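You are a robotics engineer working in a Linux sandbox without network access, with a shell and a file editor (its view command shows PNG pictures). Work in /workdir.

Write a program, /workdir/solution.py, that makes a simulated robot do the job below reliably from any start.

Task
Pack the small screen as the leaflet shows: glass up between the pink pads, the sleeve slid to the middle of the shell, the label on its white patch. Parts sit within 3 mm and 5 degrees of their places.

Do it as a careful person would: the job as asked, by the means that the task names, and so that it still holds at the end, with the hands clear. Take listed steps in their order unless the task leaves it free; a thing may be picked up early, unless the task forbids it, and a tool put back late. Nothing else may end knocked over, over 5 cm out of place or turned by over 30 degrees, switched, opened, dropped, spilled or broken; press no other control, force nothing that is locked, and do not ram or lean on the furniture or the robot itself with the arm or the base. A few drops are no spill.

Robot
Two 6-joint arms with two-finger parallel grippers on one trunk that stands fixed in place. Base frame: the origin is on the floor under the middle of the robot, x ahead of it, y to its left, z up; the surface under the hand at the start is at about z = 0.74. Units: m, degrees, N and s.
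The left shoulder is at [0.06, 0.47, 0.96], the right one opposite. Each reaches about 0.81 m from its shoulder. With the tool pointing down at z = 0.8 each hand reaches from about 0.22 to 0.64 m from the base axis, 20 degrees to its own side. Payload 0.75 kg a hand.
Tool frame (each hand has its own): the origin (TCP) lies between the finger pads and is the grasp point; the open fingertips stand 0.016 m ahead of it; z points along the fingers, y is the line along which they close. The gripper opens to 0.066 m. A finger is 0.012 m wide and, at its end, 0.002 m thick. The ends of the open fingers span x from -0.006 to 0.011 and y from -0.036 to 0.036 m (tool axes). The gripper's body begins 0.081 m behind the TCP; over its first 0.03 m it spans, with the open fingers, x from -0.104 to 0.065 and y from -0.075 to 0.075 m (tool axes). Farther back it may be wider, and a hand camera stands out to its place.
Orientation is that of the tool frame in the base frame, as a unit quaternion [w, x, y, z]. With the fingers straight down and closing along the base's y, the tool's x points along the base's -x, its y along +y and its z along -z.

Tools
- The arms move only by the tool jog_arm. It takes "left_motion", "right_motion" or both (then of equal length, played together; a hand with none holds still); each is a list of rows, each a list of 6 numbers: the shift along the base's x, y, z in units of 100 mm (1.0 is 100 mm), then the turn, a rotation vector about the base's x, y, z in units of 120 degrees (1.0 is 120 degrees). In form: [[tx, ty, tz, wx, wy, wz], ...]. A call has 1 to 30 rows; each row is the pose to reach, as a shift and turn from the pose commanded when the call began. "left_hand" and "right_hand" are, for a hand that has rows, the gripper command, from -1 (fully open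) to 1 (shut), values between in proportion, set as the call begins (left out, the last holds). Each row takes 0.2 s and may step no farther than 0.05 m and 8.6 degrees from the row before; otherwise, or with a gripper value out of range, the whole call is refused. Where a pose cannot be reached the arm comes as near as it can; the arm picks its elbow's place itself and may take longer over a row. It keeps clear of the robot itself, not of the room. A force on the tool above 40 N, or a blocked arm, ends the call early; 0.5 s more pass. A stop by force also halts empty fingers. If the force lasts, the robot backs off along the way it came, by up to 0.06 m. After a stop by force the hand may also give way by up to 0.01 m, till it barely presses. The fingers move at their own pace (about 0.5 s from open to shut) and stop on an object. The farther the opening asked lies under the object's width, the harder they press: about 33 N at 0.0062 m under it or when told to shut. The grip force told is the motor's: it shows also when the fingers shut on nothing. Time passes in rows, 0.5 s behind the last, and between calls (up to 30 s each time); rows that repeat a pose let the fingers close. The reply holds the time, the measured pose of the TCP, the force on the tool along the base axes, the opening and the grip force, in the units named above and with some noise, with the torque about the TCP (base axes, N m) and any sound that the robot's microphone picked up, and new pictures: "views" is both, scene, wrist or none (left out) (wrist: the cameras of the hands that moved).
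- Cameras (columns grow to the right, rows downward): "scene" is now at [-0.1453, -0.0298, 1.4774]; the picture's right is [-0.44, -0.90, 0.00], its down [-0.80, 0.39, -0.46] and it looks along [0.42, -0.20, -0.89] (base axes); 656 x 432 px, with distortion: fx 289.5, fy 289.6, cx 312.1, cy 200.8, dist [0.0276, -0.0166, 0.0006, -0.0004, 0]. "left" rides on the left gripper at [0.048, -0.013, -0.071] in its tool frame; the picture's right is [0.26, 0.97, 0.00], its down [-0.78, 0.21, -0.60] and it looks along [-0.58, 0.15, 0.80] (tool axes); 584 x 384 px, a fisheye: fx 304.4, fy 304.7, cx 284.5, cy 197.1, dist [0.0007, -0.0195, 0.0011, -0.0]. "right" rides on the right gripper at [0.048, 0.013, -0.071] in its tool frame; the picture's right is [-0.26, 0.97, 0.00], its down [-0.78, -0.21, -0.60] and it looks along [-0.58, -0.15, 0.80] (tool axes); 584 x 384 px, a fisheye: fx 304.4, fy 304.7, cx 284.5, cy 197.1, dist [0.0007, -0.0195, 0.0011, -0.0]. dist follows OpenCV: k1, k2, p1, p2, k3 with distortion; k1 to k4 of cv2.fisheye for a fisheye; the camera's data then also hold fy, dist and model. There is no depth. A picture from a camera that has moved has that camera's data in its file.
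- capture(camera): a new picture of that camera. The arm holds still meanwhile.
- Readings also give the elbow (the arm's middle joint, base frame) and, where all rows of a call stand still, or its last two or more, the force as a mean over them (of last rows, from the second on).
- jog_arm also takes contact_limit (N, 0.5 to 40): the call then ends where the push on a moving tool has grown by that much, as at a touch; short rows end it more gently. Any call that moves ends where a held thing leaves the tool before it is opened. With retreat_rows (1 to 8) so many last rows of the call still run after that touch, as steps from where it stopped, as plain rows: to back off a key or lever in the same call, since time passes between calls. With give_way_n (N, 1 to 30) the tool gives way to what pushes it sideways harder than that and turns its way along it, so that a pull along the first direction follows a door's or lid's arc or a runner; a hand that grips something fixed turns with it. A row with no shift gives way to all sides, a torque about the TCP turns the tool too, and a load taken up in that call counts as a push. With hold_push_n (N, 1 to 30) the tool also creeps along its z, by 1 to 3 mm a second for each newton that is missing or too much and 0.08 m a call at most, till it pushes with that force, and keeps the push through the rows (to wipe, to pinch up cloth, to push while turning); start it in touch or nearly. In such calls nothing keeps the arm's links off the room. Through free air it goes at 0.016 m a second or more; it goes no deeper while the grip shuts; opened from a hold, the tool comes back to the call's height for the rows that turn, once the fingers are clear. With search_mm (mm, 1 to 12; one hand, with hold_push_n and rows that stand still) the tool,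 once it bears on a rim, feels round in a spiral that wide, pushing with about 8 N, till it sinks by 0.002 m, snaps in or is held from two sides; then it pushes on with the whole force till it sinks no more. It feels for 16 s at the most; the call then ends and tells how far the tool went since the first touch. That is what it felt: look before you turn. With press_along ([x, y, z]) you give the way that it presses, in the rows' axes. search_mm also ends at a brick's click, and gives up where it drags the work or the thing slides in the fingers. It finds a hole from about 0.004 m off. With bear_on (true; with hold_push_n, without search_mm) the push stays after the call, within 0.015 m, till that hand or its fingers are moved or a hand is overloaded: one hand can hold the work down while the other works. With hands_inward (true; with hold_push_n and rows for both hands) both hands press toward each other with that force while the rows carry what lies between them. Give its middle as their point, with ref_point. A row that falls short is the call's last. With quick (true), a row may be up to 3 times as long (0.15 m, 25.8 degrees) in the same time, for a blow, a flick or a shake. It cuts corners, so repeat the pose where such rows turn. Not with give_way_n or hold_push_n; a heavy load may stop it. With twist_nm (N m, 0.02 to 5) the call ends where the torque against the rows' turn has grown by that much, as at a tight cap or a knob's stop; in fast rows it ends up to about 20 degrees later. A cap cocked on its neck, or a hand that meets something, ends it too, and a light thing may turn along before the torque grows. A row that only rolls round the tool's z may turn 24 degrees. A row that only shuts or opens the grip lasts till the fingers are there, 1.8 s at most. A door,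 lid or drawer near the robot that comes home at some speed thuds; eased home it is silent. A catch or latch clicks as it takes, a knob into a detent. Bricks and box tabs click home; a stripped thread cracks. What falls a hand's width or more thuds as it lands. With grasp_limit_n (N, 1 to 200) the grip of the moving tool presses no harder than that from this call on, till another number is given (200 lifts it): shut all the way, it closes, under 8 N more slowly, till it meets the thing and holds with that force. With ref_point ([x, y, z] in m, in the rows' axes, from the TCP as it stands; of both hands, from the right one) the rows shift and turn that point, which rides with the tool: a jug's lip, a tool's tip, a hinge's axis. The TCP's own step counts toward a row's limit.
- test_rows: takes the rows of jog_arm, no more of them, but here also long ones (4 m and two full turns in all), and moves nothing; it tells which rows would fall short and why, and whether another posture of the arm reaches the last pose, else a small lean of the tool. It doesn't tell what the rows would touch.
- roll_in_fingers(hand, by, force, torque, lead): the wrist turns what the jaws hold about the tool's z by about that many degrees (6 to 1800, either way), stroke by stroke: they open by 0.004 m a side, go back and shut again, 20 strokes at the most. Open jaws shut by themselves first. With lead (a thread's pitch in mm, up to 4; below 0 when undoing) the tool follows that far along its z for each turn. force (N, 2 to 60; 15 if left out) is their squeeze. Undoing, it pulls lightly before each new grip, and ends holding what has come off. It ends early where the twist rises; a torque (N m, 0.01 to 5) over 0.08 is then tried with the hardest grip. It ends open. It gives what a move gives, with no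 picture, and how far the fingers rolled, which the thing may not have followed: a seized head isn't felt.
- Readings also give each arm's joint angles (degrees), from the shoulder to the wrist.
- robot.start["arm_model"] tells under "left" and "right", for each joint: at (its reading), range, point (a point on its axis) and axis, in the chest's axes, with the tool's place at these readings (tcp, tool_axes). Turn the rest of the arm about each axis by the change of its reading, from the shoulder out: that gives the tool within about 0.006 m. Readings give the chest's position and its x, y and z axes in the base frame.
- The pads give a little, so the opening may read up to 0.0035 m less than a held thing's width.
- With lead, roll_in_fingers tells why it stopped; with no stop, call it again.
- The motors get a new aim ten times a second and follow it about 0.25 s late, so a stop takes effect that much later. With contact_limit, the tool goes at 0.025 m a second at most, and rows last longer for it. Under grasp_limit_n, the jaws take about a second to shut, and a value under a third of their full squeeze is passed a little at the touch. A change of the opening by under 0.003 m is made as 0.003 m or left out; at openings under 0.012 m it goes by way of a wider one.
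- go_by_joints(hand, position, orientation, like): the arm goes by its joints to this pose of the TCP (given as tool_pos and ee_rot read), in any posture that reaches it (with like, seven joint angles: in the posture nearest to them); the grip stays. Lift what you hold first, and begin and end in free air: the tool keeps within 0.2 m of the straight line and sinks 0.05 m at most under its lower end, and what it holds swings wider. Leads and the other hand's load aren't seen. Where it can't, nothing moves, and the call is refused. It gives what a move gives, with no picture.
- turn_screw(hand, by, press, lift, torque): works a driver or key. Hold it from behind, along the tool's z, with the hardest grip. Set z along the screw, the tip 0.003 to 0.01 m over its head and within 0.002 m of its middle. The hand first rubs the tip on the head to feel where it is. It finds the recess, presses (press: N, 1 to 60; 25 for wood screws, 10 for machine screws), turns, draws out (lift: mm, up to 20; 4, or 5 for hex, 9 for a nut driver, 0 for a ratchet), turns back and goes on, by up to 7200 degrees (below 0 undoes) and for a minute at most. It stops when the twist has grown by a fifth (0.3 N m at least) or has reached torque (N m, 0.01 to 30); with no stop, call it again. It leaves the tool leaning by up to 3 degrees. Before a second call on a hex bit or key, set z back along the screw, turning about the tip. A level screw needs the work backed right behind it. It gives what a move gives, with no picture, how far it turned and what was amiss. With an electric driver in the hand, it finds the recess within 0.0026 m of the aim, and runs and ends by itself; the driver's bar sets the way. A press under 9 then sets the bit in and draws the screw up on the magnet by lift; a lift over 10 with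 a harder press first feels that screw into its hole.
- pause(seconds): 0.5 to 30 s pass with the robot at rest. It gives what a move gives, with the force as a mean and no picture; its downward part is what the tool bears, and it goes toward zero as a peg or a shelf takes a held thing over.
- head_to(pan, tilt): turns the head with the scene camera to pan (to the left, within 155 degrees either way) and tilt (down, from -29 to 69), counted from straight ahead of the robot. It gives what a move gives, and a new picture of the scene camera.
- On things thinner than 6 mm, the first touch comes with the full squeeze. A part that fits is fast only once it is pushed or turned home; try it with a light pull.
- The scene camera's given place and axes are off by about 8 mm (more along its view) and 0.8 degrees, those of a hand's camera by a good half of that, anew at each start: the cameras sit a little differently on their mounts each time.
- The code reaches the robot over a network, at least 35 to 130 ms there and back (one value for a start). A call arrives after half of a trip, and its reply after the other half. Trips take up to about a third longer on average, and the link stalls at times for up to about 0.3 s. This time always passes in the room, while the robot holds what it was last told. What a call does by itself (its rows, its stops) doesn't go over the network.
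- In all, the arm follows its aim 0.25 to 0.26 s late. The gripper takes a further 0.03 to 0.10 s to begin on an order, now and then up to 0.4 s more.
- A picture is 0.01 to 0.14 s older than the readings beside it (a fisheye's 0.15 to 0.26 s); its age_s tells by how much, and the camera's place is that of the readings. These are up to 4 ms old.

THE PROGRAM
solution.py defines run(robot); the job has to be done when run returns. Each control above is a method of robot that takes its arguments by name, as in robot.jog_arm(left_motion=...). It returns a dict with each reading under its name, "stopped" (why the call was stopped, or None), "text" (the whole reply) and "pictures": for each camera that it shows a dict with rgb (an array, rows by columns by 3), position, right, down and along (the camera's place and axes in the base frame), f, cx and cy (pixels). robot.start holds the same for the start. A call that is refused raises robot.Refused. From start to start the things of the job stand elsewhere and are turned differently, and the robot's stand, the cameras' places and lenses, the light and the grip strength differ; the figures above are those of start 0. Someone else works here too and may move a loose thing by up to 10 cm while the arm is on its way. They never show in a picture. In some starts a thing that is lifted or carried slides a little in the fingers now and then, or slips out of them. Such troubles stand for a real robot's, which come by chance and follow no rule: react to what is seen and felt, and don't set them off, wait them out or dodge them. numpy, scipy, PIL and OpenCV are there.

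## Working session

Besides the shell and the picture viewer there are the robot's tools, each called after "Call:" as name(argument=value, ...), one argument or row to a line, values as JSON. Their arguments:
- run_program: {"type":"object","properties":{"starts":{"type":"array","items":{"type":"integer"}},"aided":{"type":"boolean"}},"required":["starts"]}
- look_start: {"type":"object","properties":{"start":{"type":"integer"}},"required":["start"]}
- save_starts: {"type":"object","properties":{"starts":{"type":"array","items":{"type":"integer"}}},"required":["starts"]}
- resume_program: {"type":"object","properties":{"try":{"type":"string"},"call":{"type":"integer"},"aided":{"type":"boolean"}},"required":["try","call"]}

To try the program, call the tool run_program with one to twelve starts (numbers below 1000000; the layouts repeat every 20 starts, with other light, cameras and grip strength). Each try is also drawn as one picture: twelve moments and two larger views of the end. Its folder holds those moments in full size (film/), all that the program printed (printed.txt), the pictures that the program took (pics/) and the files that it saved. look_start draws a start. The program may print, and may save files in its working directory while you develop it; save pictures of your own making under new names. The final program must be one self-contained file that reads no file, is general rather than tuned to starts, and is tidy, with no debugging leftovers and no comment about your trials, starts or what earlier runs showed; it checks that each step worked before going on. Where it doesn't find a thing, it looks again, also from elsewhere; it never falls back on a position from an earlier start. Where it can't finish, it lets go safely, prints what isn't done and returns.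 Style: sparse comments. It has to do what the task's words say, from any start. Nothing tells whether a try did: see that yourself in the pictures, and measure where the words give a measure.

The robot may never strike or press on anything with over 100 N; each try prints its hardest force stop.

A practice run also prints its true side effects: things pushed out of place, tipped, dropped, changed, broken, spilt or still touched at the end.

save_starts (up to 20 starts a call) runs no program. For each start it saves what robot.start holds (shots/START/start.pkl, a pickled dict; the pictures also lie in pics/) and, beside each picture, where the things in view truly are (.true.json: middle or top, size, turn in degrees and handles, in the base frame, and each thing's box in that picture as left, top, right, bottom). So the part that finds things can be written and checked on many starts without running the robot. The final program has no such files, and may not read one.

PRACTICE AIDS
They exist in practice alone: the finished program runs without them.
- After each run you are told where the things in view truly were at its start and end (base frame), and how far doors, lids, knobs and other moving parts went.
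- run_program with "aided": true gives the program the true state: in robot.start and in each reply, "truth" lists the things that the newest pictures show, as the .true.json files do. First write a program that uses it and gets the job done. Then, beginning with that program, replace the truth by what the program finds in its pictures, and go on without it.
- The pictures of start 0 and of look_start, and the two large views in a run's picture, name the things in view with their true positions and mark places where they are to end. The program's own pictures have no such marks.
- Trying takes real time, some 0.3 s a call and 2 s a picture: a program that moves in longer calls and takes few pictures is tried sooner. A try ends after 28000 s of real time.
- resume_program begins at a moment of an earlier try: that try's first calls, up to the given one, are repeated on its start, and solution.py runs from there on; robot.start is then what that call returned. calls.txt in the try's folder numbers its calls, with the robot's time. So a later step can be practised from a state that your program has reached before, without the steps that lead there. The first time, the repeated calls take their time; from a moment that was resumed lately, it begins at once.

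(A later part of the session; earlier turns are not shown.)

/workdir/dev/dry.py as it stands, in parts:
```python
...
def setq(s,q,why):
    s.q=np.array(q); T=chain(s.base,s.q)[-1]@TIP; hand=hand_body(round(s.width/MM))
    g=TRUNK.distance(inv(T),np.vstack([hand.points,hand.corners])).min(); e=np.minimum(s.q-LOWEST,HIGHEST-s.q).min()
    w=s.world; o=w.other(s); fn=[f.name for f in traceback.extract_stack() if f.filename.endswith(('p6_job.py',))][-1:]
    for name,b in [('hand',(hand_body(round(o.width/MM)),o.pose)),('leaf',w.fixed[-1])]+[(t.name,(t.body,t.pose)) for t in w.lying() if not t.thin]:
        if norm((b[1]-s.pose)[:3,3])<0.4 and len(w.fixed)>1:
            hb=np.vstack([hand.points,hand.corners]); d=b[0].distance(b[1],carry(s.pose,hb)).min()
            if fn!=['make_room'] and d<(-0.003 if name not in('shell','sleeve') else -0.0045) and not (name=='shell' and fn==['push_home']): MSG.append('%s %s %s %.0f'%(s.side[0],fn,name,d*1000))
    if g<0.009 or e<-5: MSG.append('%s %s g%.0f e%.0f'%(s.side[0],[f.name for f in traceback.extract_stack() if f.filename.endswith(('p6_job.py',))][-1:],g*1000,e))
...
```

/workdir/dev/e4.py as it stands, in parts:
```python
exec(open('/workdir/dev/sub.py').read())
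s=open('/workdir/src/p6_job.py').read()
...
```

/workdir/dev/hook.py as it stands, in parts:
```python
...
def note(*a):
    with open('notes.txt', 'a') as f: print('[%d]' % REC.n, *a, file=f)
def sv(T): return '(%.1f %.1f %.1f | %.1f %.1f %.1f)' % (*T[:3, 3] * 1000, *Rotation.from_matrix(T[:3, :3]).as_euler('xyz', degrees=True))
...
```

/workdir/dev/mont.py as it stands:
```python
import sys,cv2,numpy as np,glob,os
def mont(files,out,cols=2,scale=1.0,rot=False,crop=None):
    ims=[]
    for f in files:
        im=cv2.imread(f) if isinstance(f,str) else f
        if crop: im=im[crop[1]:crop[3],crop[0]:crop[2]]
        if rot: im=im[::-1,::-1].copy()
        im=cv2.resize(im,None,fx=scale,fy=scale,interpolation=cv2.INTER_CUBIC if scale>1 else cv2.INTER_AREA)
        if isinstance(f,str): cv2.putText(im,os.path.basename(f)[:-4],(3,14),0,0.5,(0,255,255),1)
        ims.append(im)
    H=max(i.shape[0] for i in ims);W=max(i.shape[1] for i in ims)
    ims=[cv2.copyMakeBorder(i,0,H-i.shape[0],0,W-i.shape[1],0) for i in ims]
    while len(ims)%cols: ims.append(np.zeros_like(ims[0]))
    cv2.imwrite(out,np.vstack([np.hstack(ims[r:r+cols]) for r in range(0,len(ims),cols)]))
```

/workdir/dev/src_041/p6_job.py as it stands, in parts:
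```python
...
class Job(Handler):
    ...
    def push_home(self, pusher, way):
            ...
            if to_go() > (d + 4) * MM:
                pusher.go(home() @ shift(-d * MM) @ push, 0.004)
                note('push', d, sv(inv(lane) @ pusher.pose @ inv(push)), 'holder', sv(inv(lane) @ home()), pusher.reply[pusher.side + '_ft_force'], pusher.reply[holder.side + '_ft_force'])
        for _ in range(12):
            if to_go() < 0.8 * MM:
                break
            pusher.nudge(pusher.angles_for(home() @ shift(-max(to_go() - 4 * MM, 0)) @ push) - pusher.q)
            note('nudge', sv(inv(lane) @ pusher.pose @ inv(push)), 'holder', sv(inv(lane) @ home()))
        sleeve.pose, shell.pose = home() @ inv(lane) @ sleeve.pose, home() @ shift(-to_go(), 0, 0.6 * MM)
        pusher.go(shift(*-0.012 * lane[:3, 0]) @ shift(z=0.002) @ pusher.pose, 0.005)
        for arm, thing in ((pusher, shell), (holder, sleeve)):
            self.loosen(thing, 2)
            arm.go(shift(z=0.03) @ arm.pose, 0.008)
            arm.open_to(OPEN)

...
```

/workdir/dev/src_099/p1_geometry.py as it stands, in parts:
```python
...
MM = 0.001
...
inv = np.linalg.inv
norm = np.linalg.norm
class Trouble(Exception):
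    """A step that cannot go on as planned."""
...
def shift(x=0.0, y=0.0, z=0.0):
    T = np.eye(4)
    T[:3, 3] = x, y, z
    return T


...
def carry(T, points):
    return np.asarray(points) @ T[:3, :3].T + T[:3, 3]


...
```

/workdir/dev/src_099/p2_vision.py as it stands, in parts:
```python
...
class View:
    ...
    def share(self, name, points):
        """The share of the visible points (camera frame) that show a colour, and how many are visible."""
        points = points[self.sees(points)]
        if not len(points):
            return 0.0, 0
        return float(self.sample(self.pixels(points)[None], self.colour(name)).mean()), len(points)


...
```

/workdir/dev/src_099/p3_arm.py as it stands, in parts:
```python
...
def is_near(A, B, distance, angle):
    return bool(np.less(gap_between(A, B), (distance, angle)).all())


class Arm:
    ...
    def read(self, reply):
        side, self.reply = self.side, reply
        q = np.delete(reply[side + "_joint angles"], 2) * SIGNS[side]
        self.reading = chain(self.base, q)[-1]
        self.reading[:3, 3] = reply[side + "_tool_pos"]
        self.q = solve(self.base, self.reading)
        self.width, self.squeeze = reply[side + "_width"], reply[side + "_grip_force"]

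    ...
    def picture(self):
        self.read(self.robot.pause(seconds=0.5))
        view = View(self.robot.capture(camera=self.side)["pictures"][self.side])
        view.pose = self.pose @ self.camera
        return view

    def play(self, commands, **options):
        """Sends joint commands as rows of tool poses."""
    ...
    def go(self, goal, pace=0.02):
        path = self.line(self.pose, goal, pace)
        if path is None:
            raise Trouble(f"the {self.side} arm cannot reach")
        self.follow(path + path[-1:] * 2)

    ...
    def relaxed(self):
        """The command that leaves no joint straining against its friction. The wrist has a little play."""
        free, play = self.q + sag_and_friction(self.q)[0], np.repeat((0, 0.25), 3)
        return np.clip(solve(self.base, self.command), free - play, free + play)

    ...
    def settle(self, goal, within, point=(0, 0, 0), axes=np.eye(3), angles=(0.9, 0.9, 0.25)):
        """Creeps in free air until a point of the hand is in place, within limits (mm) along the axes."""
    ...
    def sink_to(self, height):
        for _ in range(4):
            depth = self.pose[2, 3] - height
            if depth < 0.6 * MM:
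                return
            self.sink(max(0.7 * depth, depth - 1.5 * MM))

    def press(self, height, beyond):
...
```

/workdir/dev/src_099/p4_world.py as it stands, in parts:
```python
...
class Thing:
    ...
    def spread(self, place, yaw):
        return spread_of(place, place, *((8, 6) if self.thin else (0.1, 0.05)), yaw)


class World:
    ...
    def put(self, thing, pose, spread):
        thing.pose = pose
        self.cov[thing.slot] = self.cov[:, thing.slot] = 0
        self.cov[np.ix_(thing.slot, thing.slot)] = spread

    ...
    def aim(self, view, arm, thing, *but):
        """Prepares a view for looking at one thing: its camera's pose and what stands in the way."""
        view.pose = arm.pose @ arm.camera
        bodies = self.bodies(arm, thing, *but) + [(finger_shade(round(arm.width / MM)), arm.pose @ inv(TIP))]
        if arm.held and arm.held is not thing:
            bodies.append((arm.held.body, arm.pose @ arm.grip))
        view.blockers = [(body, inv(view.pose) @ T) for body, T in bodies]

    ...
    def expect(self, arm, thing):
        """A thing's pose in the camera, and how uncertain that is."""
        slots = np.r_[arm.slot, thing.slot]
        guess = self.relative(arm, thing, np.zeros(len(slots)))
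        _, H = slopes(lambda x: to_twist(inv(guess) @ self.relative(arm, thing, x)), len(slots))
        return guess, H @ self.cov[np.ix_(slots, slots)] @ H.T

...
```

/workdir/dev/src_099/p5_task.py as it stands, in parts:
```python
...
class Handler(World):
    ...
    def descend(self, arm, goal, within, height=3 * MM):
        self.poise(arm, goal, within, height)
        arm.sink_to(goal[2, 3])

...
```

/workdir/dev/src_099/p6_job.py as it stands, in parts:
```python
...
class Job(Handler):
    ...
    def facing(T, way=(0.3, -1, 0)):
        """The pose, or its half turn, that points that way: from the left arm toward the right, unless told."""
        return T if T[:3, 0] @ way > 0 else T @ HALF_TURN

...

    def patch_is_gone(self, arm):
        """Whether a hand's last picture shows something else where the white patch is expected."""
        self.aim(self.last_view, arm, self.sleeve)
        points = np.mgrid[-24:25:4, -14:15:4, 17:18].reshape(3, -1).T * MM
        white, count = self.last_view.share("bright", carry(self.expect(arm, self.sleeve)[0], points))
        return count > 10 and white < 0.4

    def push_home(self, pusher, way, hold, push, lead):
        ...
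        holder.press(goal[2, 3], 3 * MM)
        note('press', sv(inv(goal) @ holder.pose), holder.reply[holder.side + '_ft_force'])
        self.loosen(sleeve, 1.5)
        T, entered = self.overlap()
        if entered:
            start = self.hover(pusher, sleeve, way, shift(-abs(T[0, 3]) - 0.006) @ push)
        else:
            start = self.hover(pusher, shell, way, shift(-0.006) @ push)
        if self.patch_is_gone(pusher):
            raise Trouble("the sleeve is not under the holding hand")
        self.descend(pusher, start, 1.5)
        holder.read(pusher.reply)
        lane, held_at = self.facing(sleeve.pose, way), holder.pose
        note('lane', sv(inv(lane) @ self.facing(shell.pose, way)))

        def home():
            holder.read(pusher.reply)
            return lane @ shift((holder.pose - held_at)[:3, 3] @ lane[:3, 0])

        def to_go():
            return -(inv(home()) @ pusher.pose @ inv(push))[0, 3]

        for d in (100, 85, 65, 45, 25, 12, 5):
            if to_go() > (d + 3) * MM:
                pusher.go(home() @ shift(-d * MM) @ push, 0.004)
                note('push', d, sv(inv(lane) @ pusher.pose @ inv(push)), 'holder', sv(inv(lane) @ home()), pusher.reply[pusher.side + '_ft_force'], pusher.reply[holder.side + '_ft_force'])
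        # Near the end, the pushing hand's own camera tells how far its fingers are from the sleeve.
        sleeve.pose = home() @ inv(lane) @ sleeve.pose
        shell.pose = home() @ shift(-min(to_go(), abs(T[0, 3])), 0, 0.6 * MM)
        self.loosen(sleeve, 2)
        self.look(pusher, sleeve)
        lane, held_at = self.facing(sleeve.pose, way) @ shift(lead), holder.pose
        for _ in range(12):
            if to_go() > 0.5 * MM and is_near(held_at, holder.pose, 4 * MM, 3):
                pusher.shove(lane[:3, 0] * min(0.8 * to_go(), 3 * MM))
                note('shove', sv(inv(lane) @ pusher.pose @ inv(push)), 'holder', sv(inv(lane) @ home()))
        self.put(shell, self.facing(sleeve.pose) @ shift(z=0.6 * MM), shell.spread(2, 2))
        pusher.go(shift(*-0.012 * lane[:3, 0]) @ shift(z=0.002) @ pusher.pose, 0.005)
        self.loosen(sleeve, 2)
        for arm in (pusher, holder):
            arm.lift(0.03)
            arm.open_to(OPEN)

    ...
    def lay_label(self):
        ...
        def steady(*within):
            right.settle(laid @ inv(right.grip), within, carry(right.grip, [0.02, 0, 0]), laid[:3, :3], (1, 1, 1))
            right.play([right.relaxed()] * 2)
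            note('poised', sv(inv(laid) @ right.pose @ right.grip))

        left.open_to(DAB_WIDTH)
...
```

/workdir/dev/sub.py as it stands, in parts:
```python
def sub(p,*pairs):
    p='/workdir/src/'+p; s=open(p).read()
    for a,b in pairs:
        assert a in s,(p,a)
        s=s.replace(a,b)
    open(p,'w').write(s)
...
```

```bash
cd /workdir/dev; cat ../runs/100_start146/printed.txt; grep -n "TROUBLE\|lane\|push \|press\|line \|offset\|shove" ../runs/100_start146/notes.txt | cut -c1-190 | head -70
```

```text
Trying again, since the right arm was stopped: stopped in row 8 (right hand): the held thing left the tool; the commanded pose is now the measured one.
Trying again, since the sleeve is not at the shell's middle.
Trying again, since the shell has moved.
Trying again, since the sleeve is not where it was.
Trying again, since the shell has moved.
Trying again, since the right arm was stopped: stopped in row 5 (right hand): the held thing left the tool; the commanded pose is now the measured one.
label (-1.0 1.0 0.0 | -0.0 0.0 0.0)
label (-0.5 1.0 0.0 | -0.0 0.0 0.0)
233:[304] TROUBLE the right arm was stopped: stopped in row 8 (right hand): the held thing left the tool; the commanded pose is now the measured one
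263:[346] line (-138.2 -53.4 0.0 | -0.0 0.0 29.2) -245.40176389821113 -44.19755833633688
287:[383] line (117.8 -1.0 -0.0 | 0.0 0.1 -0.0) 12.95215186650394 0.9971028532586836
288:[383] offset (117.8 -1.0 -0.0 | 0.0 0.1 -0.0)
289:[383] lane (-117.8 1.0 -0.0 | -0.0 -0.1 -0.0) (34.0 -0.0 18.6 | 180.0 20.0 -0.0) (-62.4 0.0 4.9 | 180.0 -20.0 -0.0)
297:[394] press (-2.0 -0.8 1.0 | 0.3 0.3 0.4) [-1.6, 4.5, 6.0]
304:[400] lane (-117.8 1.0 -0.0 | -0.0 -0.1 0.0)
305:[401] push 100 (-100.5 -0.2 -1.2 | 0.3 0.0 0.2) holder (-0.1 0.0 0.0 | -0.0 0.0 0.0) [4.4, 1.3, -2.7] [-0.7, 1.4, 6.8]
306:[402] push 85 (-86.0 0.1 -2.6 | 0.4 0.1 0.1) holder (-0.2 0.0 -0.0 | -0.0 0.0 0.0) [3.5, 1.8, -1.7] [-1.7, 1.8, 6.4]
307:[403] push 65 (-65.8 0.5 -1.0 | 0.2 -0.1 0.2) holder (-0.2 0.0 -0.0 | -0.0 0.0 0.0) [3.9, 1.9, -2.8] [-0.5, 2.3, 6.0]
308:[404] push 45 (-54.7 -1.9 -1.6 | 0.0 0.2 -0.7) holder (-0.3 0.0 -0.0 | -0.0 0.0 0.0) [5.3, -0.1, -2.9] [-1.4, 2.8, 7.1]
309:[405] push 25 (-53.6 -5.7 -3.0 | -0.1 0.8 -2.4) holder (0.2 0.0 0.0 | -0.0 0.0 0.0) [6.9, -6.3, -1.2] [-1.8, 4.0, 8.3]
310:[406] push 12 (-37.9 -9.0 -1.0 | -0.7 1.2 -1.8) holder (0.8 0.0 0.0 | -0.0 0.0 0.0) [4.6, -6.6, -0.8] [-2.7, 5.0, 7.4]
311:[407] push 5 (-28.9 -5.2 -3.4 | 0.0 0.9 -1.9) holder (1.1 0.0 -0.0 | -0.0 0.0 0.0) [4.3, -7.3, 1.1] [-4.0, 4.4, 8.5]
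314:[410] shove (-25.8 -0.6 -4.4 | 0.7 0.9 -1.3) holder (0.1 -0.0 0.0 | -0.0 0.0 0.0)
315:[411] shove (-24.3 -0.5 -4.3 | 0.7 0.8 -1.3) holder (0.2 0.0 0.0 | -0.0 0.0 0.0)
316:[412] shove (-22.2 0.1 -4.1 | 0.6 0.8 -1.0) holder (0.2 0.0 0.0 | -0.0 0.0 0.0)
317:[413] shove (-19.7 -0.8 -4.7 | 0.2 0.9 -0.9) holder (0.2 0.0 0.0 | -0.0 0.0 0.0)
318:[414] shove (-17.8 0.8 -4.6 | 0.5 1.0 -0.3) holder (0.2 -0.0 0.0 | -0.0 0.0 0.0)
319:[415] shove (-16.7 1.2 -4.5 | 0.4 1.0 -0.1) holder (0.2 0.0 0.0 | -0.0 0.0 0.0)
320:[416] shove (-14.9 1.6 -4.4 | 0.4 1.0 0.1) holder (0.3 0.0 0.0 | -0.0 0.0 0.0)
321:[417] shove (-12.6 1.4 -4.4 | 0.3 1.0 0.5) holder (0.3 0.0 0.0 | -0.0 0.0 0.0)
322:[418] shove (-10.4 2.0 -4.4 | 0.3 1.0 0.8) holder (0.6 0.0 0.0 | -0.0 0.0 0.0)
323:[419] shove (-8.2 1.6 -4.5 | 0.2 1.0 1.0) holder (0.6 0.0 0.0 | -0.0 0.0 0.0)
324:[420] shove (-6.8 1.7 -4.6 | 0.1 1.0 1.3) holder (0.8 -0.0 0.0 | -0.0 0.0 0.0)
325:[421] shove (-6.2 2.0 -4.7 | 0.1 1.2 1.5) holder (0.9 0.0 0.0 | -0.0 0.0 0.0)
338:[434] TROUBLE the sleeve is not at the shell's middle
348:[443] line (-80.2 21.8 0.1 | -0.0 0.0 -74.3) -27.06768813913471 25.047368651129208
372:[486] TROUBLE the shell has moved
403:[529] line (139.3 -19.8 0.3 | 0.0 0.2 -7.8) 36.28852506278723 7.203147352262933
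410:[537] TROUBLE the sleeve is not where it was
423:[546] line (99.8 -7.6 -0.0 | -0.0 0.0 25.8) -13.49699151931174 29.436814580078796
446:[594] TROUBLE the shell has moved
466:[624] TROUBLE the right arm was stopped: stopped in row 5 (right hand): the held thing left the tool; the commanded pose is now the measured one
497:[666] line (79.2 -80.6 0.0 | 0.0 0.0 7.7) -36.74616967511049 84.07637968093404
522:[700] line (117.0 -0.9 0.1 | -0.0 -0.0 -0.2) 12.209512738745092 0.6648901646234027
523:[700] offset (117.0 -0.9 0.1 | -0.0 -0.0 -0.2)
524:[700] lane (-117.0 0.9 0.1 | 0.0 0.0 -0.2) (34.0 -0.0 19.2 | 180.0 -30.0 180.0) (-62.4 0.0 4.9 | 180.0 20.0 180.0)
531:[723] press (0.8 -0.1 1.0 | 0.8 -2.2 -0.0) [-1.0, 6.6, 1.9]
540:[730] lane (-116.9 0.7 0.0 | 0.0 -0.0 -0.2)
541:[731] push 100 (-101.5 -0.4 -1.7 | 0.0 0.3 0.1) holder (-0.1 -0.0 -0.0 | -0.0 0.0 -0.0) [3.9, 0.3, -1.0] [0.0, 2.1, 2.4]
542:[732] push 85 (-86.8 0.6 -2.0 | 0.2 0.3 0.1) holder (-0.2 0.0 -0.0 | -0.0 0.0 -0.0) [2.5, 0.5, -1.8] [-0.9, 1.1, 2.9]
543:[733] push 65 (-65.8 -0.6 -0.7 | 0.2 0.1 -0.3) holder (-0.3 -0.0 -0.0 | -0.0 0.0 -0.0) [2.2, -0.1, -2.3] [-0.3, 2.8, 2.5]
544:[734] push 45 (-47.4 -0.6 -1.1 | 0.1 0.1 -0.3) holder (-0.3 -0.0 -0.0 | -0.0 0.0 -0.0) [3.8, 0.2, -2.1] [-1.1, 1.9, 2.7]
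545:[735] push 25 (-26.1 0.1 -1.9 | 0.2 0.2 0.1) holder (-0.4 0.0 -0.0 | -0.0 0.0 -0.0) [2.4, 1.0, -2.6] [-1.2, 2.8, 3.5]
546:[736] push 12 (-13.9 0.7 -1.6 | 0.3 0.2 0.0) holder (-0.4 0.0 -0.0 | -0.0 0.0 -0.0) [3.8, 1.1, -2.2] [-0.5, 3.2, 3.6]
547:[737] push 5 (-6.4 0.5 -1.7 | 0.2 0.3 0.0) holder (-0.4 0.0 -0.0 | -0.0 0.0 -0.0) [2.5, 1.1, -2.1] [0.4, 2.8, 2.5]
550:[740] shove (-2.4 0.2 -1.8 | 0.2 0.3 0.1) holder (-0.1 0.0 -0.0 | -0.0 0.0 0.0)
551:[741] shove (-1.5 -0.0 -1.5 | 0.0 0.3 0.1) holder (-0.1 0.0 -0.0 | -0.0 0.0 0.0)
552:[742] shove (0.0 0.4 -1.1 | 0.1 0.1 0.1) holder (-0.1 0.0 -0.0 | -0.0 0.0 0.0)
561:[759] offset (-0.2 0.1 0.9 | 0.0 -0.0 0.2)
651:[905] offset (-0.3 0.1 0.9 | 0.0 -0.0 0.3)
```

```bash
cd /workdir/dev; cat show.py; sed -n 289,372p ../runs/100_start146/notes.txt | grep -v shove | cut -c1-200
```

```text
# show.py run n1 n2 ... [s=scale] [c=cols] [crop=x0,y0,x1,y1] [raw]
import sys,pickle,cv2,numpy as np,glob
from mont import mont
run=glob.glob('/workdir/runs/'+sys.argv[1])[0]; o=dict(a.split('=') for a in sys.argv[2:] if '=' in a)
L=[l for l in pickle.load(open(run+'/log.pkl','rb')) if l[0] not in('dev','fit')]; import re; _m=re.search(r'^CALL0=(\d+)',open(run+'/solution.py').read(),re.M); L=[('x',{},{})]*(int(_m[1]) if _m else 0)+L; F=pickle.load(open(run+'/fits.pkl','rb'))
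s=float(o.get('s',0.8)); ims=[]; have=[i for i,l in enumerate(L) if i and l[2].get('pictures')]
ns=[]
for a in sys.argv[2:]:
    if a.isdigit(): ns.append(min(have,key=lambda i:abs(i-int(a))))
    elif '-' in a and '=' not in a: x,y=map(int,a.split('-')); ns+=[i for i in have if x<=i<=y]
for n in ns:
  for cam,p in L[n][2]['pictures'].items():
    im=cv2.resize(np.asarray(p['rgb'])[...,::-1],None,fx=s,fy=s,interpolation=cv2.INTER_CUBIC if s>1 else cv2.INTER_AREA)
    if 'g' in o: im=(255*(im/255.)**float(o['g'])).astype(np.uint8)
    if 'raw' not in sys.argv:
        for k,px,hit,good in F:
            if k==n:
                for u,h in zip(px,hit): cv2.circle(im,tuple(((u+.5)*s-.5).round().astype(int).tolist()),1,((0,255,0) if good else (255,200,0)) if h else (0,0,255),-1)
    if cam!='scene': im=im[::-1,::-1].copy()
    if 'crop' in o: c=[int(int(v)*s) for v in o['crop'].split(',')]; im=im[c[1]:c[3],c[0]:c[2]].copy()
    cv2.putText(im,f'{n} {cam}',(3,14),0,0.5,(0,255,255),1); ims.append(im)
mont(ims,'/workdir/v/'+o.get('o','a')+'.png',int(o.get('c',3))); print(ns)
[383] lane (-117.8 1.0 -0.0 | -0.0 -0.1 -0.0) (34.0 -0.0 18.6 | 180.0 20.0 -0.0) (-62.4 0.0 4.9 | 180.0 -20.0 -0.0)
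[383]     open l 66.0 -> 66.0 f 0.1 moved [0. 0. 0.]
[386]     l shell      q 0.97 n  75 d 265 chi   2.5 inn (-2.4 0.1 0.6 | 0.1 0.2 0.1) (381.8 -149.8 740.0 | 0.0 0.1 -53.1)
[386]     l sleeve     q 0.90 n 182 d 177 chi   1.3 inn (-0.4 0.0 -0.4 | -0.2 -0.1 -0.1) (311.7 -55.0 740.0 | -0.0 -0.0 -53.1)
[386] look left ['sleeve'] ok (293.0 -29.8 809.0 | -179.9 20.1 127.0) dq [-0.   -0.09 -0.39 -1.07 -0.22 -2.37] z -2.2
[387]     open l 26.0 -> 26.0 f 0.0 moved [ 0.05 -0.96  0.33]
[391]     settle l 3 off (-2.1 -0.5 -0.0 | 0.3 -0.4 0.2)
[393]     sink l 2 off 0.1 moved (2.5 -0.1 4.5 | 0.0 0.3 0.2)
[394] press (-2.0 -0.8 1.0 | 0.3 0.3 0.4) [-1.6, 4.5, 6.0]
[394]     open r 66.0 -> 66.0 f 0.1 moved [0. 0. 0.]
[397]     r shell      q 1.00 n  44 d 166 chi   2.5 inn (-1.0 -0.2 -0.0 | 0.1 -0.7 0.0) (381.9 -149.8 740.0 | 0.0 0.1 -53.1)
[397] look right ['shell'] ok (423.3 -204.4 794.6 | -180.0 -20.1 127.2) dq [-0.8   0.12  0.23  0.99  0.29 -2.77] z 0.2
[398]     open r 26.0 -> 26.0 f 0.1 moved [ 0.43 -0.02  0.18]
[399]     settle r 0 off (-0.0 0.5 -0.2 | -0.1 -0.1 -0.1)
[400]     sink r 1 off 0.3 moved (-0.8 -1.8 2.8 | 0.4 0.1 0.1)
[400] lane (-117.8 1.0 -0.0 | -0.0 -0.1 0.0)
[401] push 100 (-100.5 -0.2 -1.2 | 0.3 0.0 0.2) holder (-0.1 0.0 0.0 | -0.0 0.0 0.0) [4.4, 1.3, -2.7] [-0.7, 1.4, 6.8]
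[402] push 85 (-86.0 0.1 -2.6 | 0.4 0.1 0.1) holder (-0.2 0.0 -0.0 | -0.0 0.0 0.0) [3.5, 1.8, -1.7] [-1.7, 1.8, 6.4]
[403] push 65 (-65.8 0.5 -1.0 | 0.2 -0.1 0.2) holder (-0.2 0.0 -0.0 | -0.0 0.0 0.0) [3.9, 1.9, -2.8] [-0.5, 2.3, 6.0]
[404] push 45 (-54.7 -1.9 -1.6 | 0.0 0.2 -0.7) holder (-0.3 0.0 -0.0 | -0.0 0.0 0.0) [5.3, -0.1, -2.9] [-1.4, 2.8, 7.1]
[405] push 25 (-53.6 -5.7 -3.0 | -0.1 0.8 -2.4) holder (0.2 0.0 0.0 | -0.0 0.0 0.0) [6.9, -6.3, -1.2] [-1.8, 4.0, 8.3]
[406] push 12 (-37.9 -9.0 -1.0 | -0.7 1.2 -1.8) holder (0.8 0.0 0.0 | -0.0 0.0 0.0) [4.6, -6.6, -0.8] [-2.7, 5.0, 7.4]
[407] push 5 (-28.9 -5.2 -3.4 | 0.0 0.9 -1.9) holder (1.1 0.0 -0.0 | -0.0 0.0 0.0) [4.3, -7.3, 1.1] [-4.0, 4.4, 8.5]
[409]     r shell      q 1.00 n  33 d 114 chi  37.8 inn (3.6 -7.5 -0.7 | 1.5 0.4 -1.4) (331.0 -75.3 740.6 | -0.0 -0.0 126.6)
[409] look right ['sleeve'] MISSING q 0.23 n 26 (364.7 -127.9 742.8 | -179.7 -19.0 124.9) dq [-0.91 -0.08  1.04  0.95 -0.29 -2.61] z 1.3
[424]     open r 66.0 -> 66.0 f 0.1 moved [0.55 0.19 0.67]
[426]     open l 66.0 -> 66.0 f 0.1 moved [ 0.55 -0.54  0.52]
[431]     r shell      q 0.94 n  66 d 224 chi  37.0 inn (6.2 11.5 -0.0 | -0.6 0.2 0.6) (321.2 -55.1 740.6 | -0.0 -0.0 -52.8)
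[431]       hyp (241.2 -63.3 740.0 | 0.0 0.0 24.0) q 0.81 n 129 (239.2 -63.7 739.1 | -0.2 -0.1 21.2)
[431]     r sleeve     q 0.81 n 129 d 202 chi 545.2 inn (-36.6 -61.1 -0.9 | -0.2 -0.1 74.6) REJECTED
[431]     r sleeve     q 0.81 n 129 d 202 chi   0.8 inn (-2.0 0.4 -0.9 | -0.2 -0.1 -2.8) (239.0 -63.6 740.0 | 0.0 0.0 21.2)
[431] look right ['sleeve'] ok (268.8 -56.2 849.3 | -179.7 -0.0 -180.0) dq [-0.9  -0.1   1.1   0.97 -0.31 -2.57] z 1.1
[434]     r sleeve     q 0.87 n 132 d 199 chi   1.6 inn (0.3 -0.6 -0.0 | 0.1 0.2 -0.0) (239.4 -63.8 740.0 | 0.0 0.0 21.3)
[434]       hyp (323.9 -54.7 740.0 | 0.0 0.0 126.0) q 0.94 n 63 (321.3 -54.5 740.8 | 1.2 0.6 126.4)
[434]     r shell      q 0.94 n  63 d 243 chi 5097.5 inn (-80.0 21.3 0.2 | 1.2 0.6 -74.8) REJECTED
[434]     r shell      q 0.94 n  63 d 243 chi   3.7 inn (1.7 2.0 0.8 | 1.2 0.6 0.4) (321.8 -54.7 740.0 | 0.0 0.0 127.0)
[434] look right ['sleeve', 'shell'] ok (206.5 -62.9 829.9 | 179.9 -0.1 -179.7) dq [-0.9  -0.1   1.08  0.98 -0.31 -2.6 ] z 1.1
[434] TROUBLE the sleeve is not at the shell's middle
[434]     open l 66.0 -> 66.0 f 0.0 moved [0. 0. 0.]
[434]     open r 66.0 -> 66.0 f 0.1 moved [0. 0. 0.]
[434]     open l 66.0 -> 66.0 f 0.0 moved [0. 0. 0.]
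[434]     open r 66.0 -> 66.0 f 0.1 moved [0. 0. 0.]
[437]     r shell      q 0.94 n  66 d 262 chi   2.3 inn (0.2 0.6 1.1 | -0.3 -1.2 0.9) (322.0 -54.8 740.0 | 0.0 0.0 127.0)
[437]     r sleeve     q 0.73 n 180 d 218 chi   2.9 inn (0.1 0.5 -0.3 | 0.4 0.2 0.1) (239.3 -63.7 740.0 | 0.0 0.0 21.3)
[437] look right ['sleeve'] ok (199.7 -64.2 848.7 | -179.6 0.1 -179.7) dq [-0.9  -0.11  1.08  0.97 -0.29 -2.58] z 1.1
[443]     l shell      q 0.98 n  66 d 220 chi   3.1 inn (1.1 0.3 1.4 | 1.5 0.1 0.1) (321.8 -54.5 740.0 | 0.0 0.0 127.0)
[443] look left ['shell'] ok (283.7 -56.7 850.8 | -179.6 0.0 179.8) dq [-0.18  0.14 -0.83 -1.06 -0.13 -2.21] z -2.1
[443] line (-80.2 21.8 0.1 | -0.0 0.0 -74.3) -27.06768813913471 25.047368651129208
[445]     open r 66.0 -> 66.0 f 0.2 moved [0. 0. 0.]
[450]     r sleeve     q 0.82 n 165 d 155 chi   3.3 inn (1.2 0.1 -0.1 | -0.7 -0.0 -0.2) (239.4 -63.1 740.0 | -0.0 0.0 21.2)
[450] look right ['sleeve'] ok (246.5 -59.7 793.3 | -179.8 0.2 21.3) dq [-0.88 -0.12  1.11  0.98 -0.32 -2.59] z 1.1
[453]     r sleeve     q 0.85 n 165 d 134 chi   1.3 inn (0.3 -0.1 0.3 | -0.5 0.0 0.0) (239.4 -63.0 740.0 | -0.0 0.0 21.2)
[453] look right ['sleeve'] ok (249.1 -60.1 769.4 | -179.9 -0.1 21.4) dq [-0.88 -0.13  1.13  0.98 -0.35 -2.59] z 1.1
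[453]     open r 66.0 -> 66.0 f 0.1 moved [0. 0. 0.]
[454]     settle r 0 off (0.4 0.4 -0.4 | 0.0 0.1 0.1)
[455]     sink r 1 off 0.3 moved (-1.3 0.7 3.1 | -0.2 -0.4 0.1)
[457]     open r 0.0 -> 58.0 f 4.9 moved [0.02 0.44 0.  ]
[460]     load sleeve q 0.84 n 147 inn (-0.0 -0.0 0.4 | -0.2 -0.3 -0.1) grip (10.2 0.0 3.9 | -179.8 0.4 -0.2)
[465]     load sleeve q 0.91 n 161 inn (0.0 0.0 0.0 | 0.1 0.0 -0.0) grip (10.2 0.0 3.8 | -179.8 0.4 -0.2)
[465] look right ['sleeve'] ok (398.9 -156.2 756.8 | -179.6 0.6 -53.3) dq [-0.88 -0.13  1.13  0.98 -0.35 -2.59] z 1.1
[466]     settle r 0 off (0.6 0.2 -0.2 | -0.0 -0.2 0.1)
[469]     sink r 3 off 0.2 moved (1.0 -0.3 4.9 | 0.1 0.3 -0.2)
[470]     open r 66.0 -> 66.0 f 0.0 moved [-0.43 -0.41 -0.09]
[473]     r sleeve     q 0.93 n 182 d 138 chi   2.1 inn (0.1 -0.0 -0.4 | -0.5 -0.3 0.1) (394.9 -147.4 740.0 | -0.0 -0.0 -52.9)
[473] look right ['sleeve'] ok (400.4 -156.1 774.0 | -179.7 0.3 -53.1) dq [-0.89 -0.15  1.16  1.   -0.38 -2.61] z 1.1
[480] look left ['shell'] MISSING q 0.00 n 94 (284.4 -54.5 850.0 | -179.7 0.2 180.0) dq [-0.18  0.14 -0.83 -1.06 -0.12 -2.22] z -2.2
[483] look left ['shell'] MISSING q 0.01 n 102 (259.9 -43.5 918.7 | 180.0 -0.1 170.2) dq [-0.18  0.14 -0.83 -1.06 -0.12 -2.22] z -2.2
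[486]       hyp (426.7 -228.6 740.0 | 0.0 0.0 48.0) q 0.97 n 65 (423.4 -226.4 740.8 | -1.6 -0.5 53.1)
[486]     l shell      q 0.97 n  65 d 411 chi 2263.9 inn (-198.3 22.7 0.9 | -1.6 -0.6 -73.7) REJECTED
[486]     l shell      q 0.97 n  65 d 411 chi   2.1 inn (-0.5 4.1 0.9 | -1.6 -0.6 5.3) (423.7 -226.5 740.0 | -0.0 0.0 52.2)
[486] look left ['shell'] ok (281.8 -6.7 919.9 | -179.9 -0.1 129.9) dq [-0.18  0.15 -0.84 -1.06 -0.12 -2.21] z -2.2
[486] TROUBLE the shell has moved
```

```bash
cd /workdir/dev; python show.py 100_start146 386 397 409 431 450 460 465 473 486 s=0.75 raw
```

```text
[386, 397, 409, 431, 450, 460, 465, 473, 486]
```

View /workdir/v/a.png

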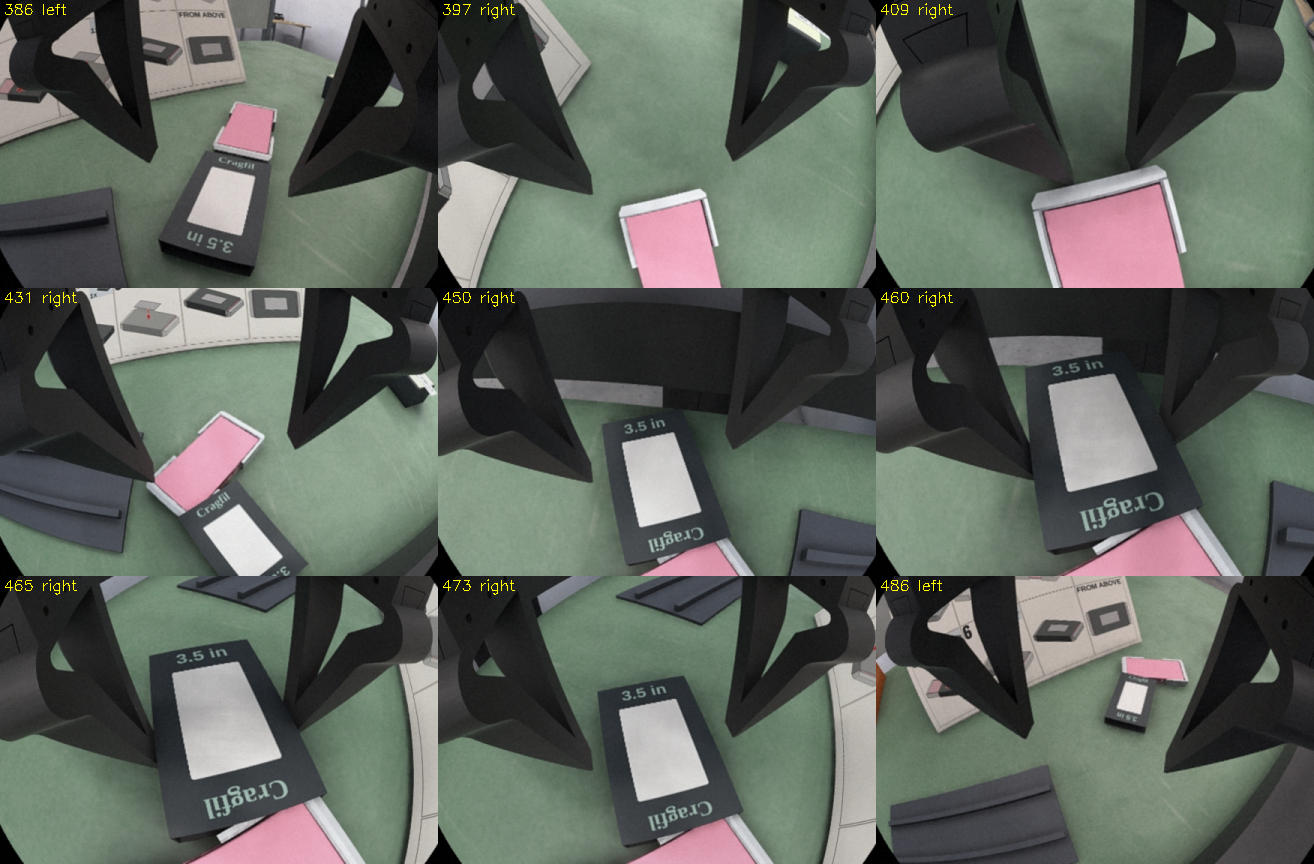

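```bash
cd /workdir/dev; cat > q30.py <<'E'
import glob,re,numpy as np
R=[]
for d in sorted(glob.glob('../runs/0[6-9]*/notes.txt')+glob.glob('../runs/1*/notes.txt')):
    for m in re.finditer(r'\] push (\d+) \((\S+) (\S+) .*?holder \((\S+) ',open(d).read()):
        dd,x,y,h=map(float,m.groups()); lag=-(x-h)-dd
        R.append((lag,y))
        if lag>4.5 or abs(y)>3.5: print(d.split('/')[2],dd,round(lag,1),y)
R=np.array(R); print(len(R),np.percentile(R[:,0],[1,50,95,99]),np.percentile(abs(R[:,1]),[50,95,99]))
E
python q30.py; grep -n "def share" -A12 ../src/p2_vision.py; grep -n "def colour" -A28 ../src/p2_vision.py
```

```text
073_start79 5.0 8.2 2.1
100_start146 45.0 9.4 -1.9
100_start146 25.0 28.8 -5.7
100_start146 12.0 26.7 -9.0
100_start146 5.0 25.0 -5.2
447 [-1.508  0.6    2.     5.67 ] [0.6 1.6 2.6]
101:    def share(self, name, points):
102-        """The share of the visible points (camera frame) that show a colour, and how many are visible."""
103-        points = points[self.sees(points)]
104-        if not len(points):
105-            return 0.0, 0
106-        return float(self.sample(self.pixels(points)[None], self.colour(name)).mean()), len(points)
107-
108-
109-def find_edges(view, pixels, normals, channels, least, reach):
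110-    """Where the channels fall most along the normals, within reach pixels, and whether they fall enough."""
111-    steps = np.arange(-reach - 2, reach + 2.01, 0.5)
112-    across = pixels[:, None] + steps[:, None] * normals[:, None]
113-    along = (normals[:, ::-1] * [-1, 1])[:, None]
66:    def colour(self, name):
67-        """How well each pixel fits a colour, judged against the green of the table."""
68-        if self._colours is None:
69-            logs = np.log(self.image + 8)
70-            green, lit = -(logs @ MAGENTA), self.image[..., 1] > 45
71-            level = np.percentile(cv2.blur(green, (7, 7))[lit], 96) if lit.any() else 0.2
72-            table = lit & (cv2.blur(green, (7, 7)) > 0.65 * level)
73-            base = np.median(logs[table], 0) if table.any() else np.log([100, 125, 110, 30])
74-            logs = logs - base
75-            light, red = logs @ LIGHT, logs @ RED
76-            grey = logs @ MAGENTA / max(-(base @ MAGENTA), 0.1)
77-            yellow = -(logs @ BLUE)
78-            pink = ramp(red, 0.25, 0.42) * ramp(grey, 1.2, 1.7) * ramp(yellow, 0.9, 0.7) * ramp(light, -0.6, -0.4)
79-            table = ramp(grey, 0.6, 0.35) * ramp(light, -0.9, -0.6) * ramp(yellow, 0.3, 0.2)
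80-            bright = ramp(light, 0.1, 0.3) * (1 - pink)
81-            self._colours = {
82-                "pink": pink, "table": table, "bright": bright, "glare": ramp(light, -0.1, 0.1) * (1 - table),
83-                "dark": ramp(light, 0.1, -0.1) * (1 - table) * (1 - pink),
84-                "black": ramp(light, -0.65, -1.0),
85-                "navy": ramp(-yellow, 0.08, 0.2) * ramp(light, -0.2, -0.5),
86-                "grey": ramp(grey, 0.4, 0.65) * ramp(light, -0.35, -0.1) * (1 - pink)}
87-            self._colours = {k: v.astype(np.float32) for k, v in self._colours.items()}
88-        return self._colours[name]
89-
90-    def from_above(self, xs, ys, height):
91-        """The pixels of a level grid so high over the table, and which of them show it."""
92-        seen = carry(inv(self.pose), np.stack(np.meshgrid(xs, ys, [TABLE_Z + height], indexing="ij"), -1)[:, :, 0])
93-        return self.pixels(seen), self.sees(seen) & (norm(seen, axis=-1) < (0.45 if self.fisheye else 2))
94-
```

```bash
cd /workdir/src; python - <<'E'
exec(open('/workdir/dev/sub.py').read())
sub('p6_job.py',
('''    def patch_is_gone(self, arm):
        """Whether a hand's last picture shows something else where the white patch is expected."""
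        self.aim(self.last_view, arm, self.sleeve)
        points = np.mgrid[-24:25:4, -14:15:4, 17:18].reshape(3, -1).T * MM
        white, count = self.last_view.share("bright", carry(self.expect(arm, self.sleeve)[0], points))
        return count > 10 and white < 0.4
''','''    def expect_patch(self, arm):
        """A hand's last picture must not show something else where the white patch belongs."""
        self.aim(self.last_view, arm, self.sleeve)
        points = np.mgrid[-24:25:4, -14:15:4, 17:18].reshape(3, -1).T * MM
        white, count = self.last_view.share("bright", carry(self.expect(arm, self.sleeve)[0], points))
        note('patch', arm.side, '%.2f' % white, count)
        if count > 10 and white < 0.4:
            raise Trouble("the sleeve is not under the holding hand")
'''),
('''        if self.patch_is_gone(pusher):
            raise Trouble("the sleeve is not under the holding hand")
        self.descend(pusher, start, 1.5)
        holder.read(pusher.reply)
''','''        self.expect_patch(pusher)
        self.descend(pusher, start, 1.5)
        self.picture(holder)
        self.expect_patch(holder)
'''),
('''            if to_go() > (d + 3) * MM:
                pusher.go(home() @ shift(-d * MM) @ push, 0.004)
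''','''            if 3 * MM < to_go() - d * MM < 30 * MM:
                pusher.go(home() @ shift(-d * MM) @ push, 0.004)
'''),
('''            if to_go() > 0.5 * MM and is_near(held_at, holder.pose, 4 * MM, 3):
''','''            if 0.5 * MM < to_go() < 20 * MM and is_near(held_at, holder.pose, 4 * MM, 3):
'''),
('''        self.put(shell, self.facing(sleeve.pose) @ shift(z=0.6 * MM), shell.spread(2, 2))
''','''        self.put(shell, home() @ shift(-to_go() - lead, 0, 0.6 * MM), shell.spread(2, 2))
'''),
('''            right.settle(laid @ inv(right.grip), within, carry(right.grip, [0.02, 0, 0]), laid[:3, :3], (1, 1, 1))
            right.play([right.relaxed()] * 2)
            note('poised', sv(inv(laid) @ right.pose @ right.grip))
''','''            for _ in range(4):
                if right.settle(laid @ inv(right.grip), within, carry(right.grip, [0.02, 0, 0]), laid[:3, :3], (1, 1, 1)):
                    right.play([right.relaxed()] * 2)
                    note('relaxed', sv(inv(laid) @ right.pose @ right.grip))
            note('poised', sv(inv(laid) @ right.pose @ right.grip))
'''))
E
sed -n '/def push_home/,/def overlap/p' p6_job.py
```

```text
    def push_home(self, pusher, way, hold, push, lead):
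        shell, sleeve, holder = self.shell, self.sleeve, self.other(pusher)
        note('lane', sv(inv(self.facing(sleeve.pose, way)) @ self.facing(shell.pose, way)), sv(hold), sv(push))
        self.park(pusher)
        goal = self.hover(holder, sleeve, way, hold)
        self.poise(holder, goal, 3, 8 * MM)
        holder.press(goal[2, 3], 3 * MM)
        note('press', sv(inv(goal) @ holder.pose), holder.reply[holder.side + '_ft_force'])
        self.loosen(sleeve, 1.5)
        T, entered = self.overlap()
        if entered:
            start = self.hover(pusher, sleeve, way, shift(-abs(T[0, 3]) - 0.006) @ push)
        else:
            start = self.hover(pusher, shell, way, shift(-0.006) @ push)
        self.expect_patch(pusher)
        self.descend(pusher, start, 1.5)
        self.picture(holder)
        self.expect_patch(holder)
        lane, held_at = self.facing(sleeve.pose, way), holder.pose
        note('lane', sv(inv(lane) @ self.facing(shell.pose, way)))

        def home():
            holder.read(pusher.reply)
            return lane @ shift((holder.pose - held_at)[:3, 3] @ lane[:3, 0])

        def to_go():
            return -(inv(home()) @ pusher.pose @ inv(push))[0, 3]

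        for d in (100, 85, 65, 45, 25, 12, 5):
            if 3 * MM < to_go() - d * MM < 30 * MM:
                pusher.go(home() @ shift(-d * MM) @ push, 0.004)
                note('push', d, sv(inv(lane) @ pusher.pose @ inv(push)), 'holder', sv(inv(lane) @ home()), pusher.reply[pusher.side + '_ft_force'], pusher.reply[holder.side + '_ft_force'])
        # Near the end, the pushing hand's own camera tells how far its fingers are from the sleeve.
        sleeve.pose = home() @ inv(lane) @ sleeve.pose
        shell.pose = home() @ shift(-min(to_go(), abs(T[0, 3])), 0, 0.6 * MM)
        self.loosen(sleeve, 2)
        self.look(pusher, sleeve)
        lane, held_at = self.facing(sleeve.pose, way) @ shift(lead), holder.pose
        for _ in range(12):
            if 0.5 * MM < to_go() < 20 * MM and is_near(held_at, holder.pose, 4 * MM, 3):
                pusher.shove(lane[:3, 0] * min(0.8 * to_go(), 3 * MM))
                note('shove', sv(inv(lane) @ pusher.pose @ inv(push)), 'holder', sv(inv(lane) @ home()))
        self.put(shell, home() @ shift(-to_go() - lead, 0, 0.6 * MM), shell.spread(2, 2))
        pusher.go(shift(*-0.012 * lane[:3, 0]) @ shift(z=0.002) @ pusher.pose, 0.005)
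        self.loosen(sleeve, 2)
        for arm in (pusher, holder):
            arm.lift(0.03)
            arm.open_to(OPEN)

    def overlap(self):
```

```bash
cd /workdir/src; python - <<'E'
exec(open('/workdir/dev/sub.py').read())
sub('p6_job.py',
('''            if 3 * MM < to_go() - d * MM < 30 * MM:
''','''            if to_go() > (d + 3) * MM:
'''),
('''pusher.reply[holder.side + '_ft_force'])
        # Near''','''pusher.reply[holder.side + '_ft_force'])
            if to_go() > (d + 9) * MM:
                break
        # Near'''),
('shift(-to_go() - lead, 0, 0.6 * MM)','shift(-to_go(), 0, 0.6 * MM)'),
('''            for _ in range(4):
                if right.settle(laid @ inv(right.grip), within, carry(right.grip, [0.02, 0, 0]), laid[:3, :3], (1, 1, 1)):
                    right.play([right.relaxed()] * 2)
                    note('relaxed', sv(inv(laid) @ right.pose @ right.grip))
''','''            goal, middle = laid @ inv(right.grip), carry(right.grip, [0.02, 0, 0])
            for _ in range(4):
                right.settle(goal, within, middle, laid[:3, :3], (1, 1, 1))
                right.play([right.relaxed()] * 2)
                off = (carry(right.pose, middle) - carry(goal, middle)) @ laid[:3, :3]
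                note('relaxed', off * 1000)
                if norm(off[:2]) < MM:
                    break
                within = np.minimum(within, 0.6)
'''))
E
sed -n '/def lay_label/,/def smooth/p' p6_job.py; cd ..; ./final.sh; ./build.sh dev/hook.py
```

```text
    def lay_label(self):
        """The right hand sets the free end down steeply, where it still slides; the left one holds it down."""
        left, right, lean = self.left, self.right, self.lean
        laid, clamp = self.bed @ laying(self.slope, steep(self.slope)), self.patch() @ dab(CLAMP_AT, *lean)

        def steady(*within):
            goal, middle = laid @ inv(right.grip), carry(right.grip, [0.02, 0, 0])
            for _ in range(4):
                right.settle(goal, within, middle, laid[:3, :3], (1, 1, 1))
                right.play([right.relaxed()] * 2)
                off = (carry(right.pose, middle) - carry(goal, middle)) @ laid[:3, :3]
                note('relaxed', off * 1000)
                if norm(off[:2]) < MM:
                    break
                within = np.minimum(within, 0.6)
            note('poised', sv(inv(laid) @ right.pose @ right.grip))

        left.open_to(DAB_WIDTH)
        if right.held:
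            right.go(shift(z=0.001) @ laid @ inv(right.grip), 0.005)
            steady(0.5, 0.6, 0.7)
        self.poise(left, clamp, 1, POISED * MM)
        if right.held:
            right.read(left.reply)
            steady(0.7, 0.9, 1)
            left.press(clamp[2, 3], 4 * MM)
            note('dab', (inv(self.patch()) @ (left.pose - clamp))[:3, 3] * 1000, left.reply['left_ft_force'])
            right.read(left.reply)
            note('tacked', sv(inv(laid) @ right.pose @ right.grip))
            right.open_to(DAB_WIDTH)
            right.held = None
        left.press(clamp[2, 3], 3 * MM)
        note('dab', (inv(self.patch()) @ (left.pose - clamp))[:3, 3] * 1000, left.reply['left_ft_force'])
        right.go(shift(*carry(self.bed, [-0.035, 0, 0.008]) - self.bed[:3, 3]) @ right.pose, 0.003)
        left.go(shift(z=0.045) @ self.patch() @ dab(40, *lean), 0.01)
        left.open_to(OPEN)
        self.loosen(self.sleeve, 3)
        self.confirm(left, self.sleeve)
        if not self.label_shows(left, 8 * MM, 10):
            raise Trouble("the label has not stayed on its patch")

    def smooth(self):
2018 solution.py
2144 solution.py
```

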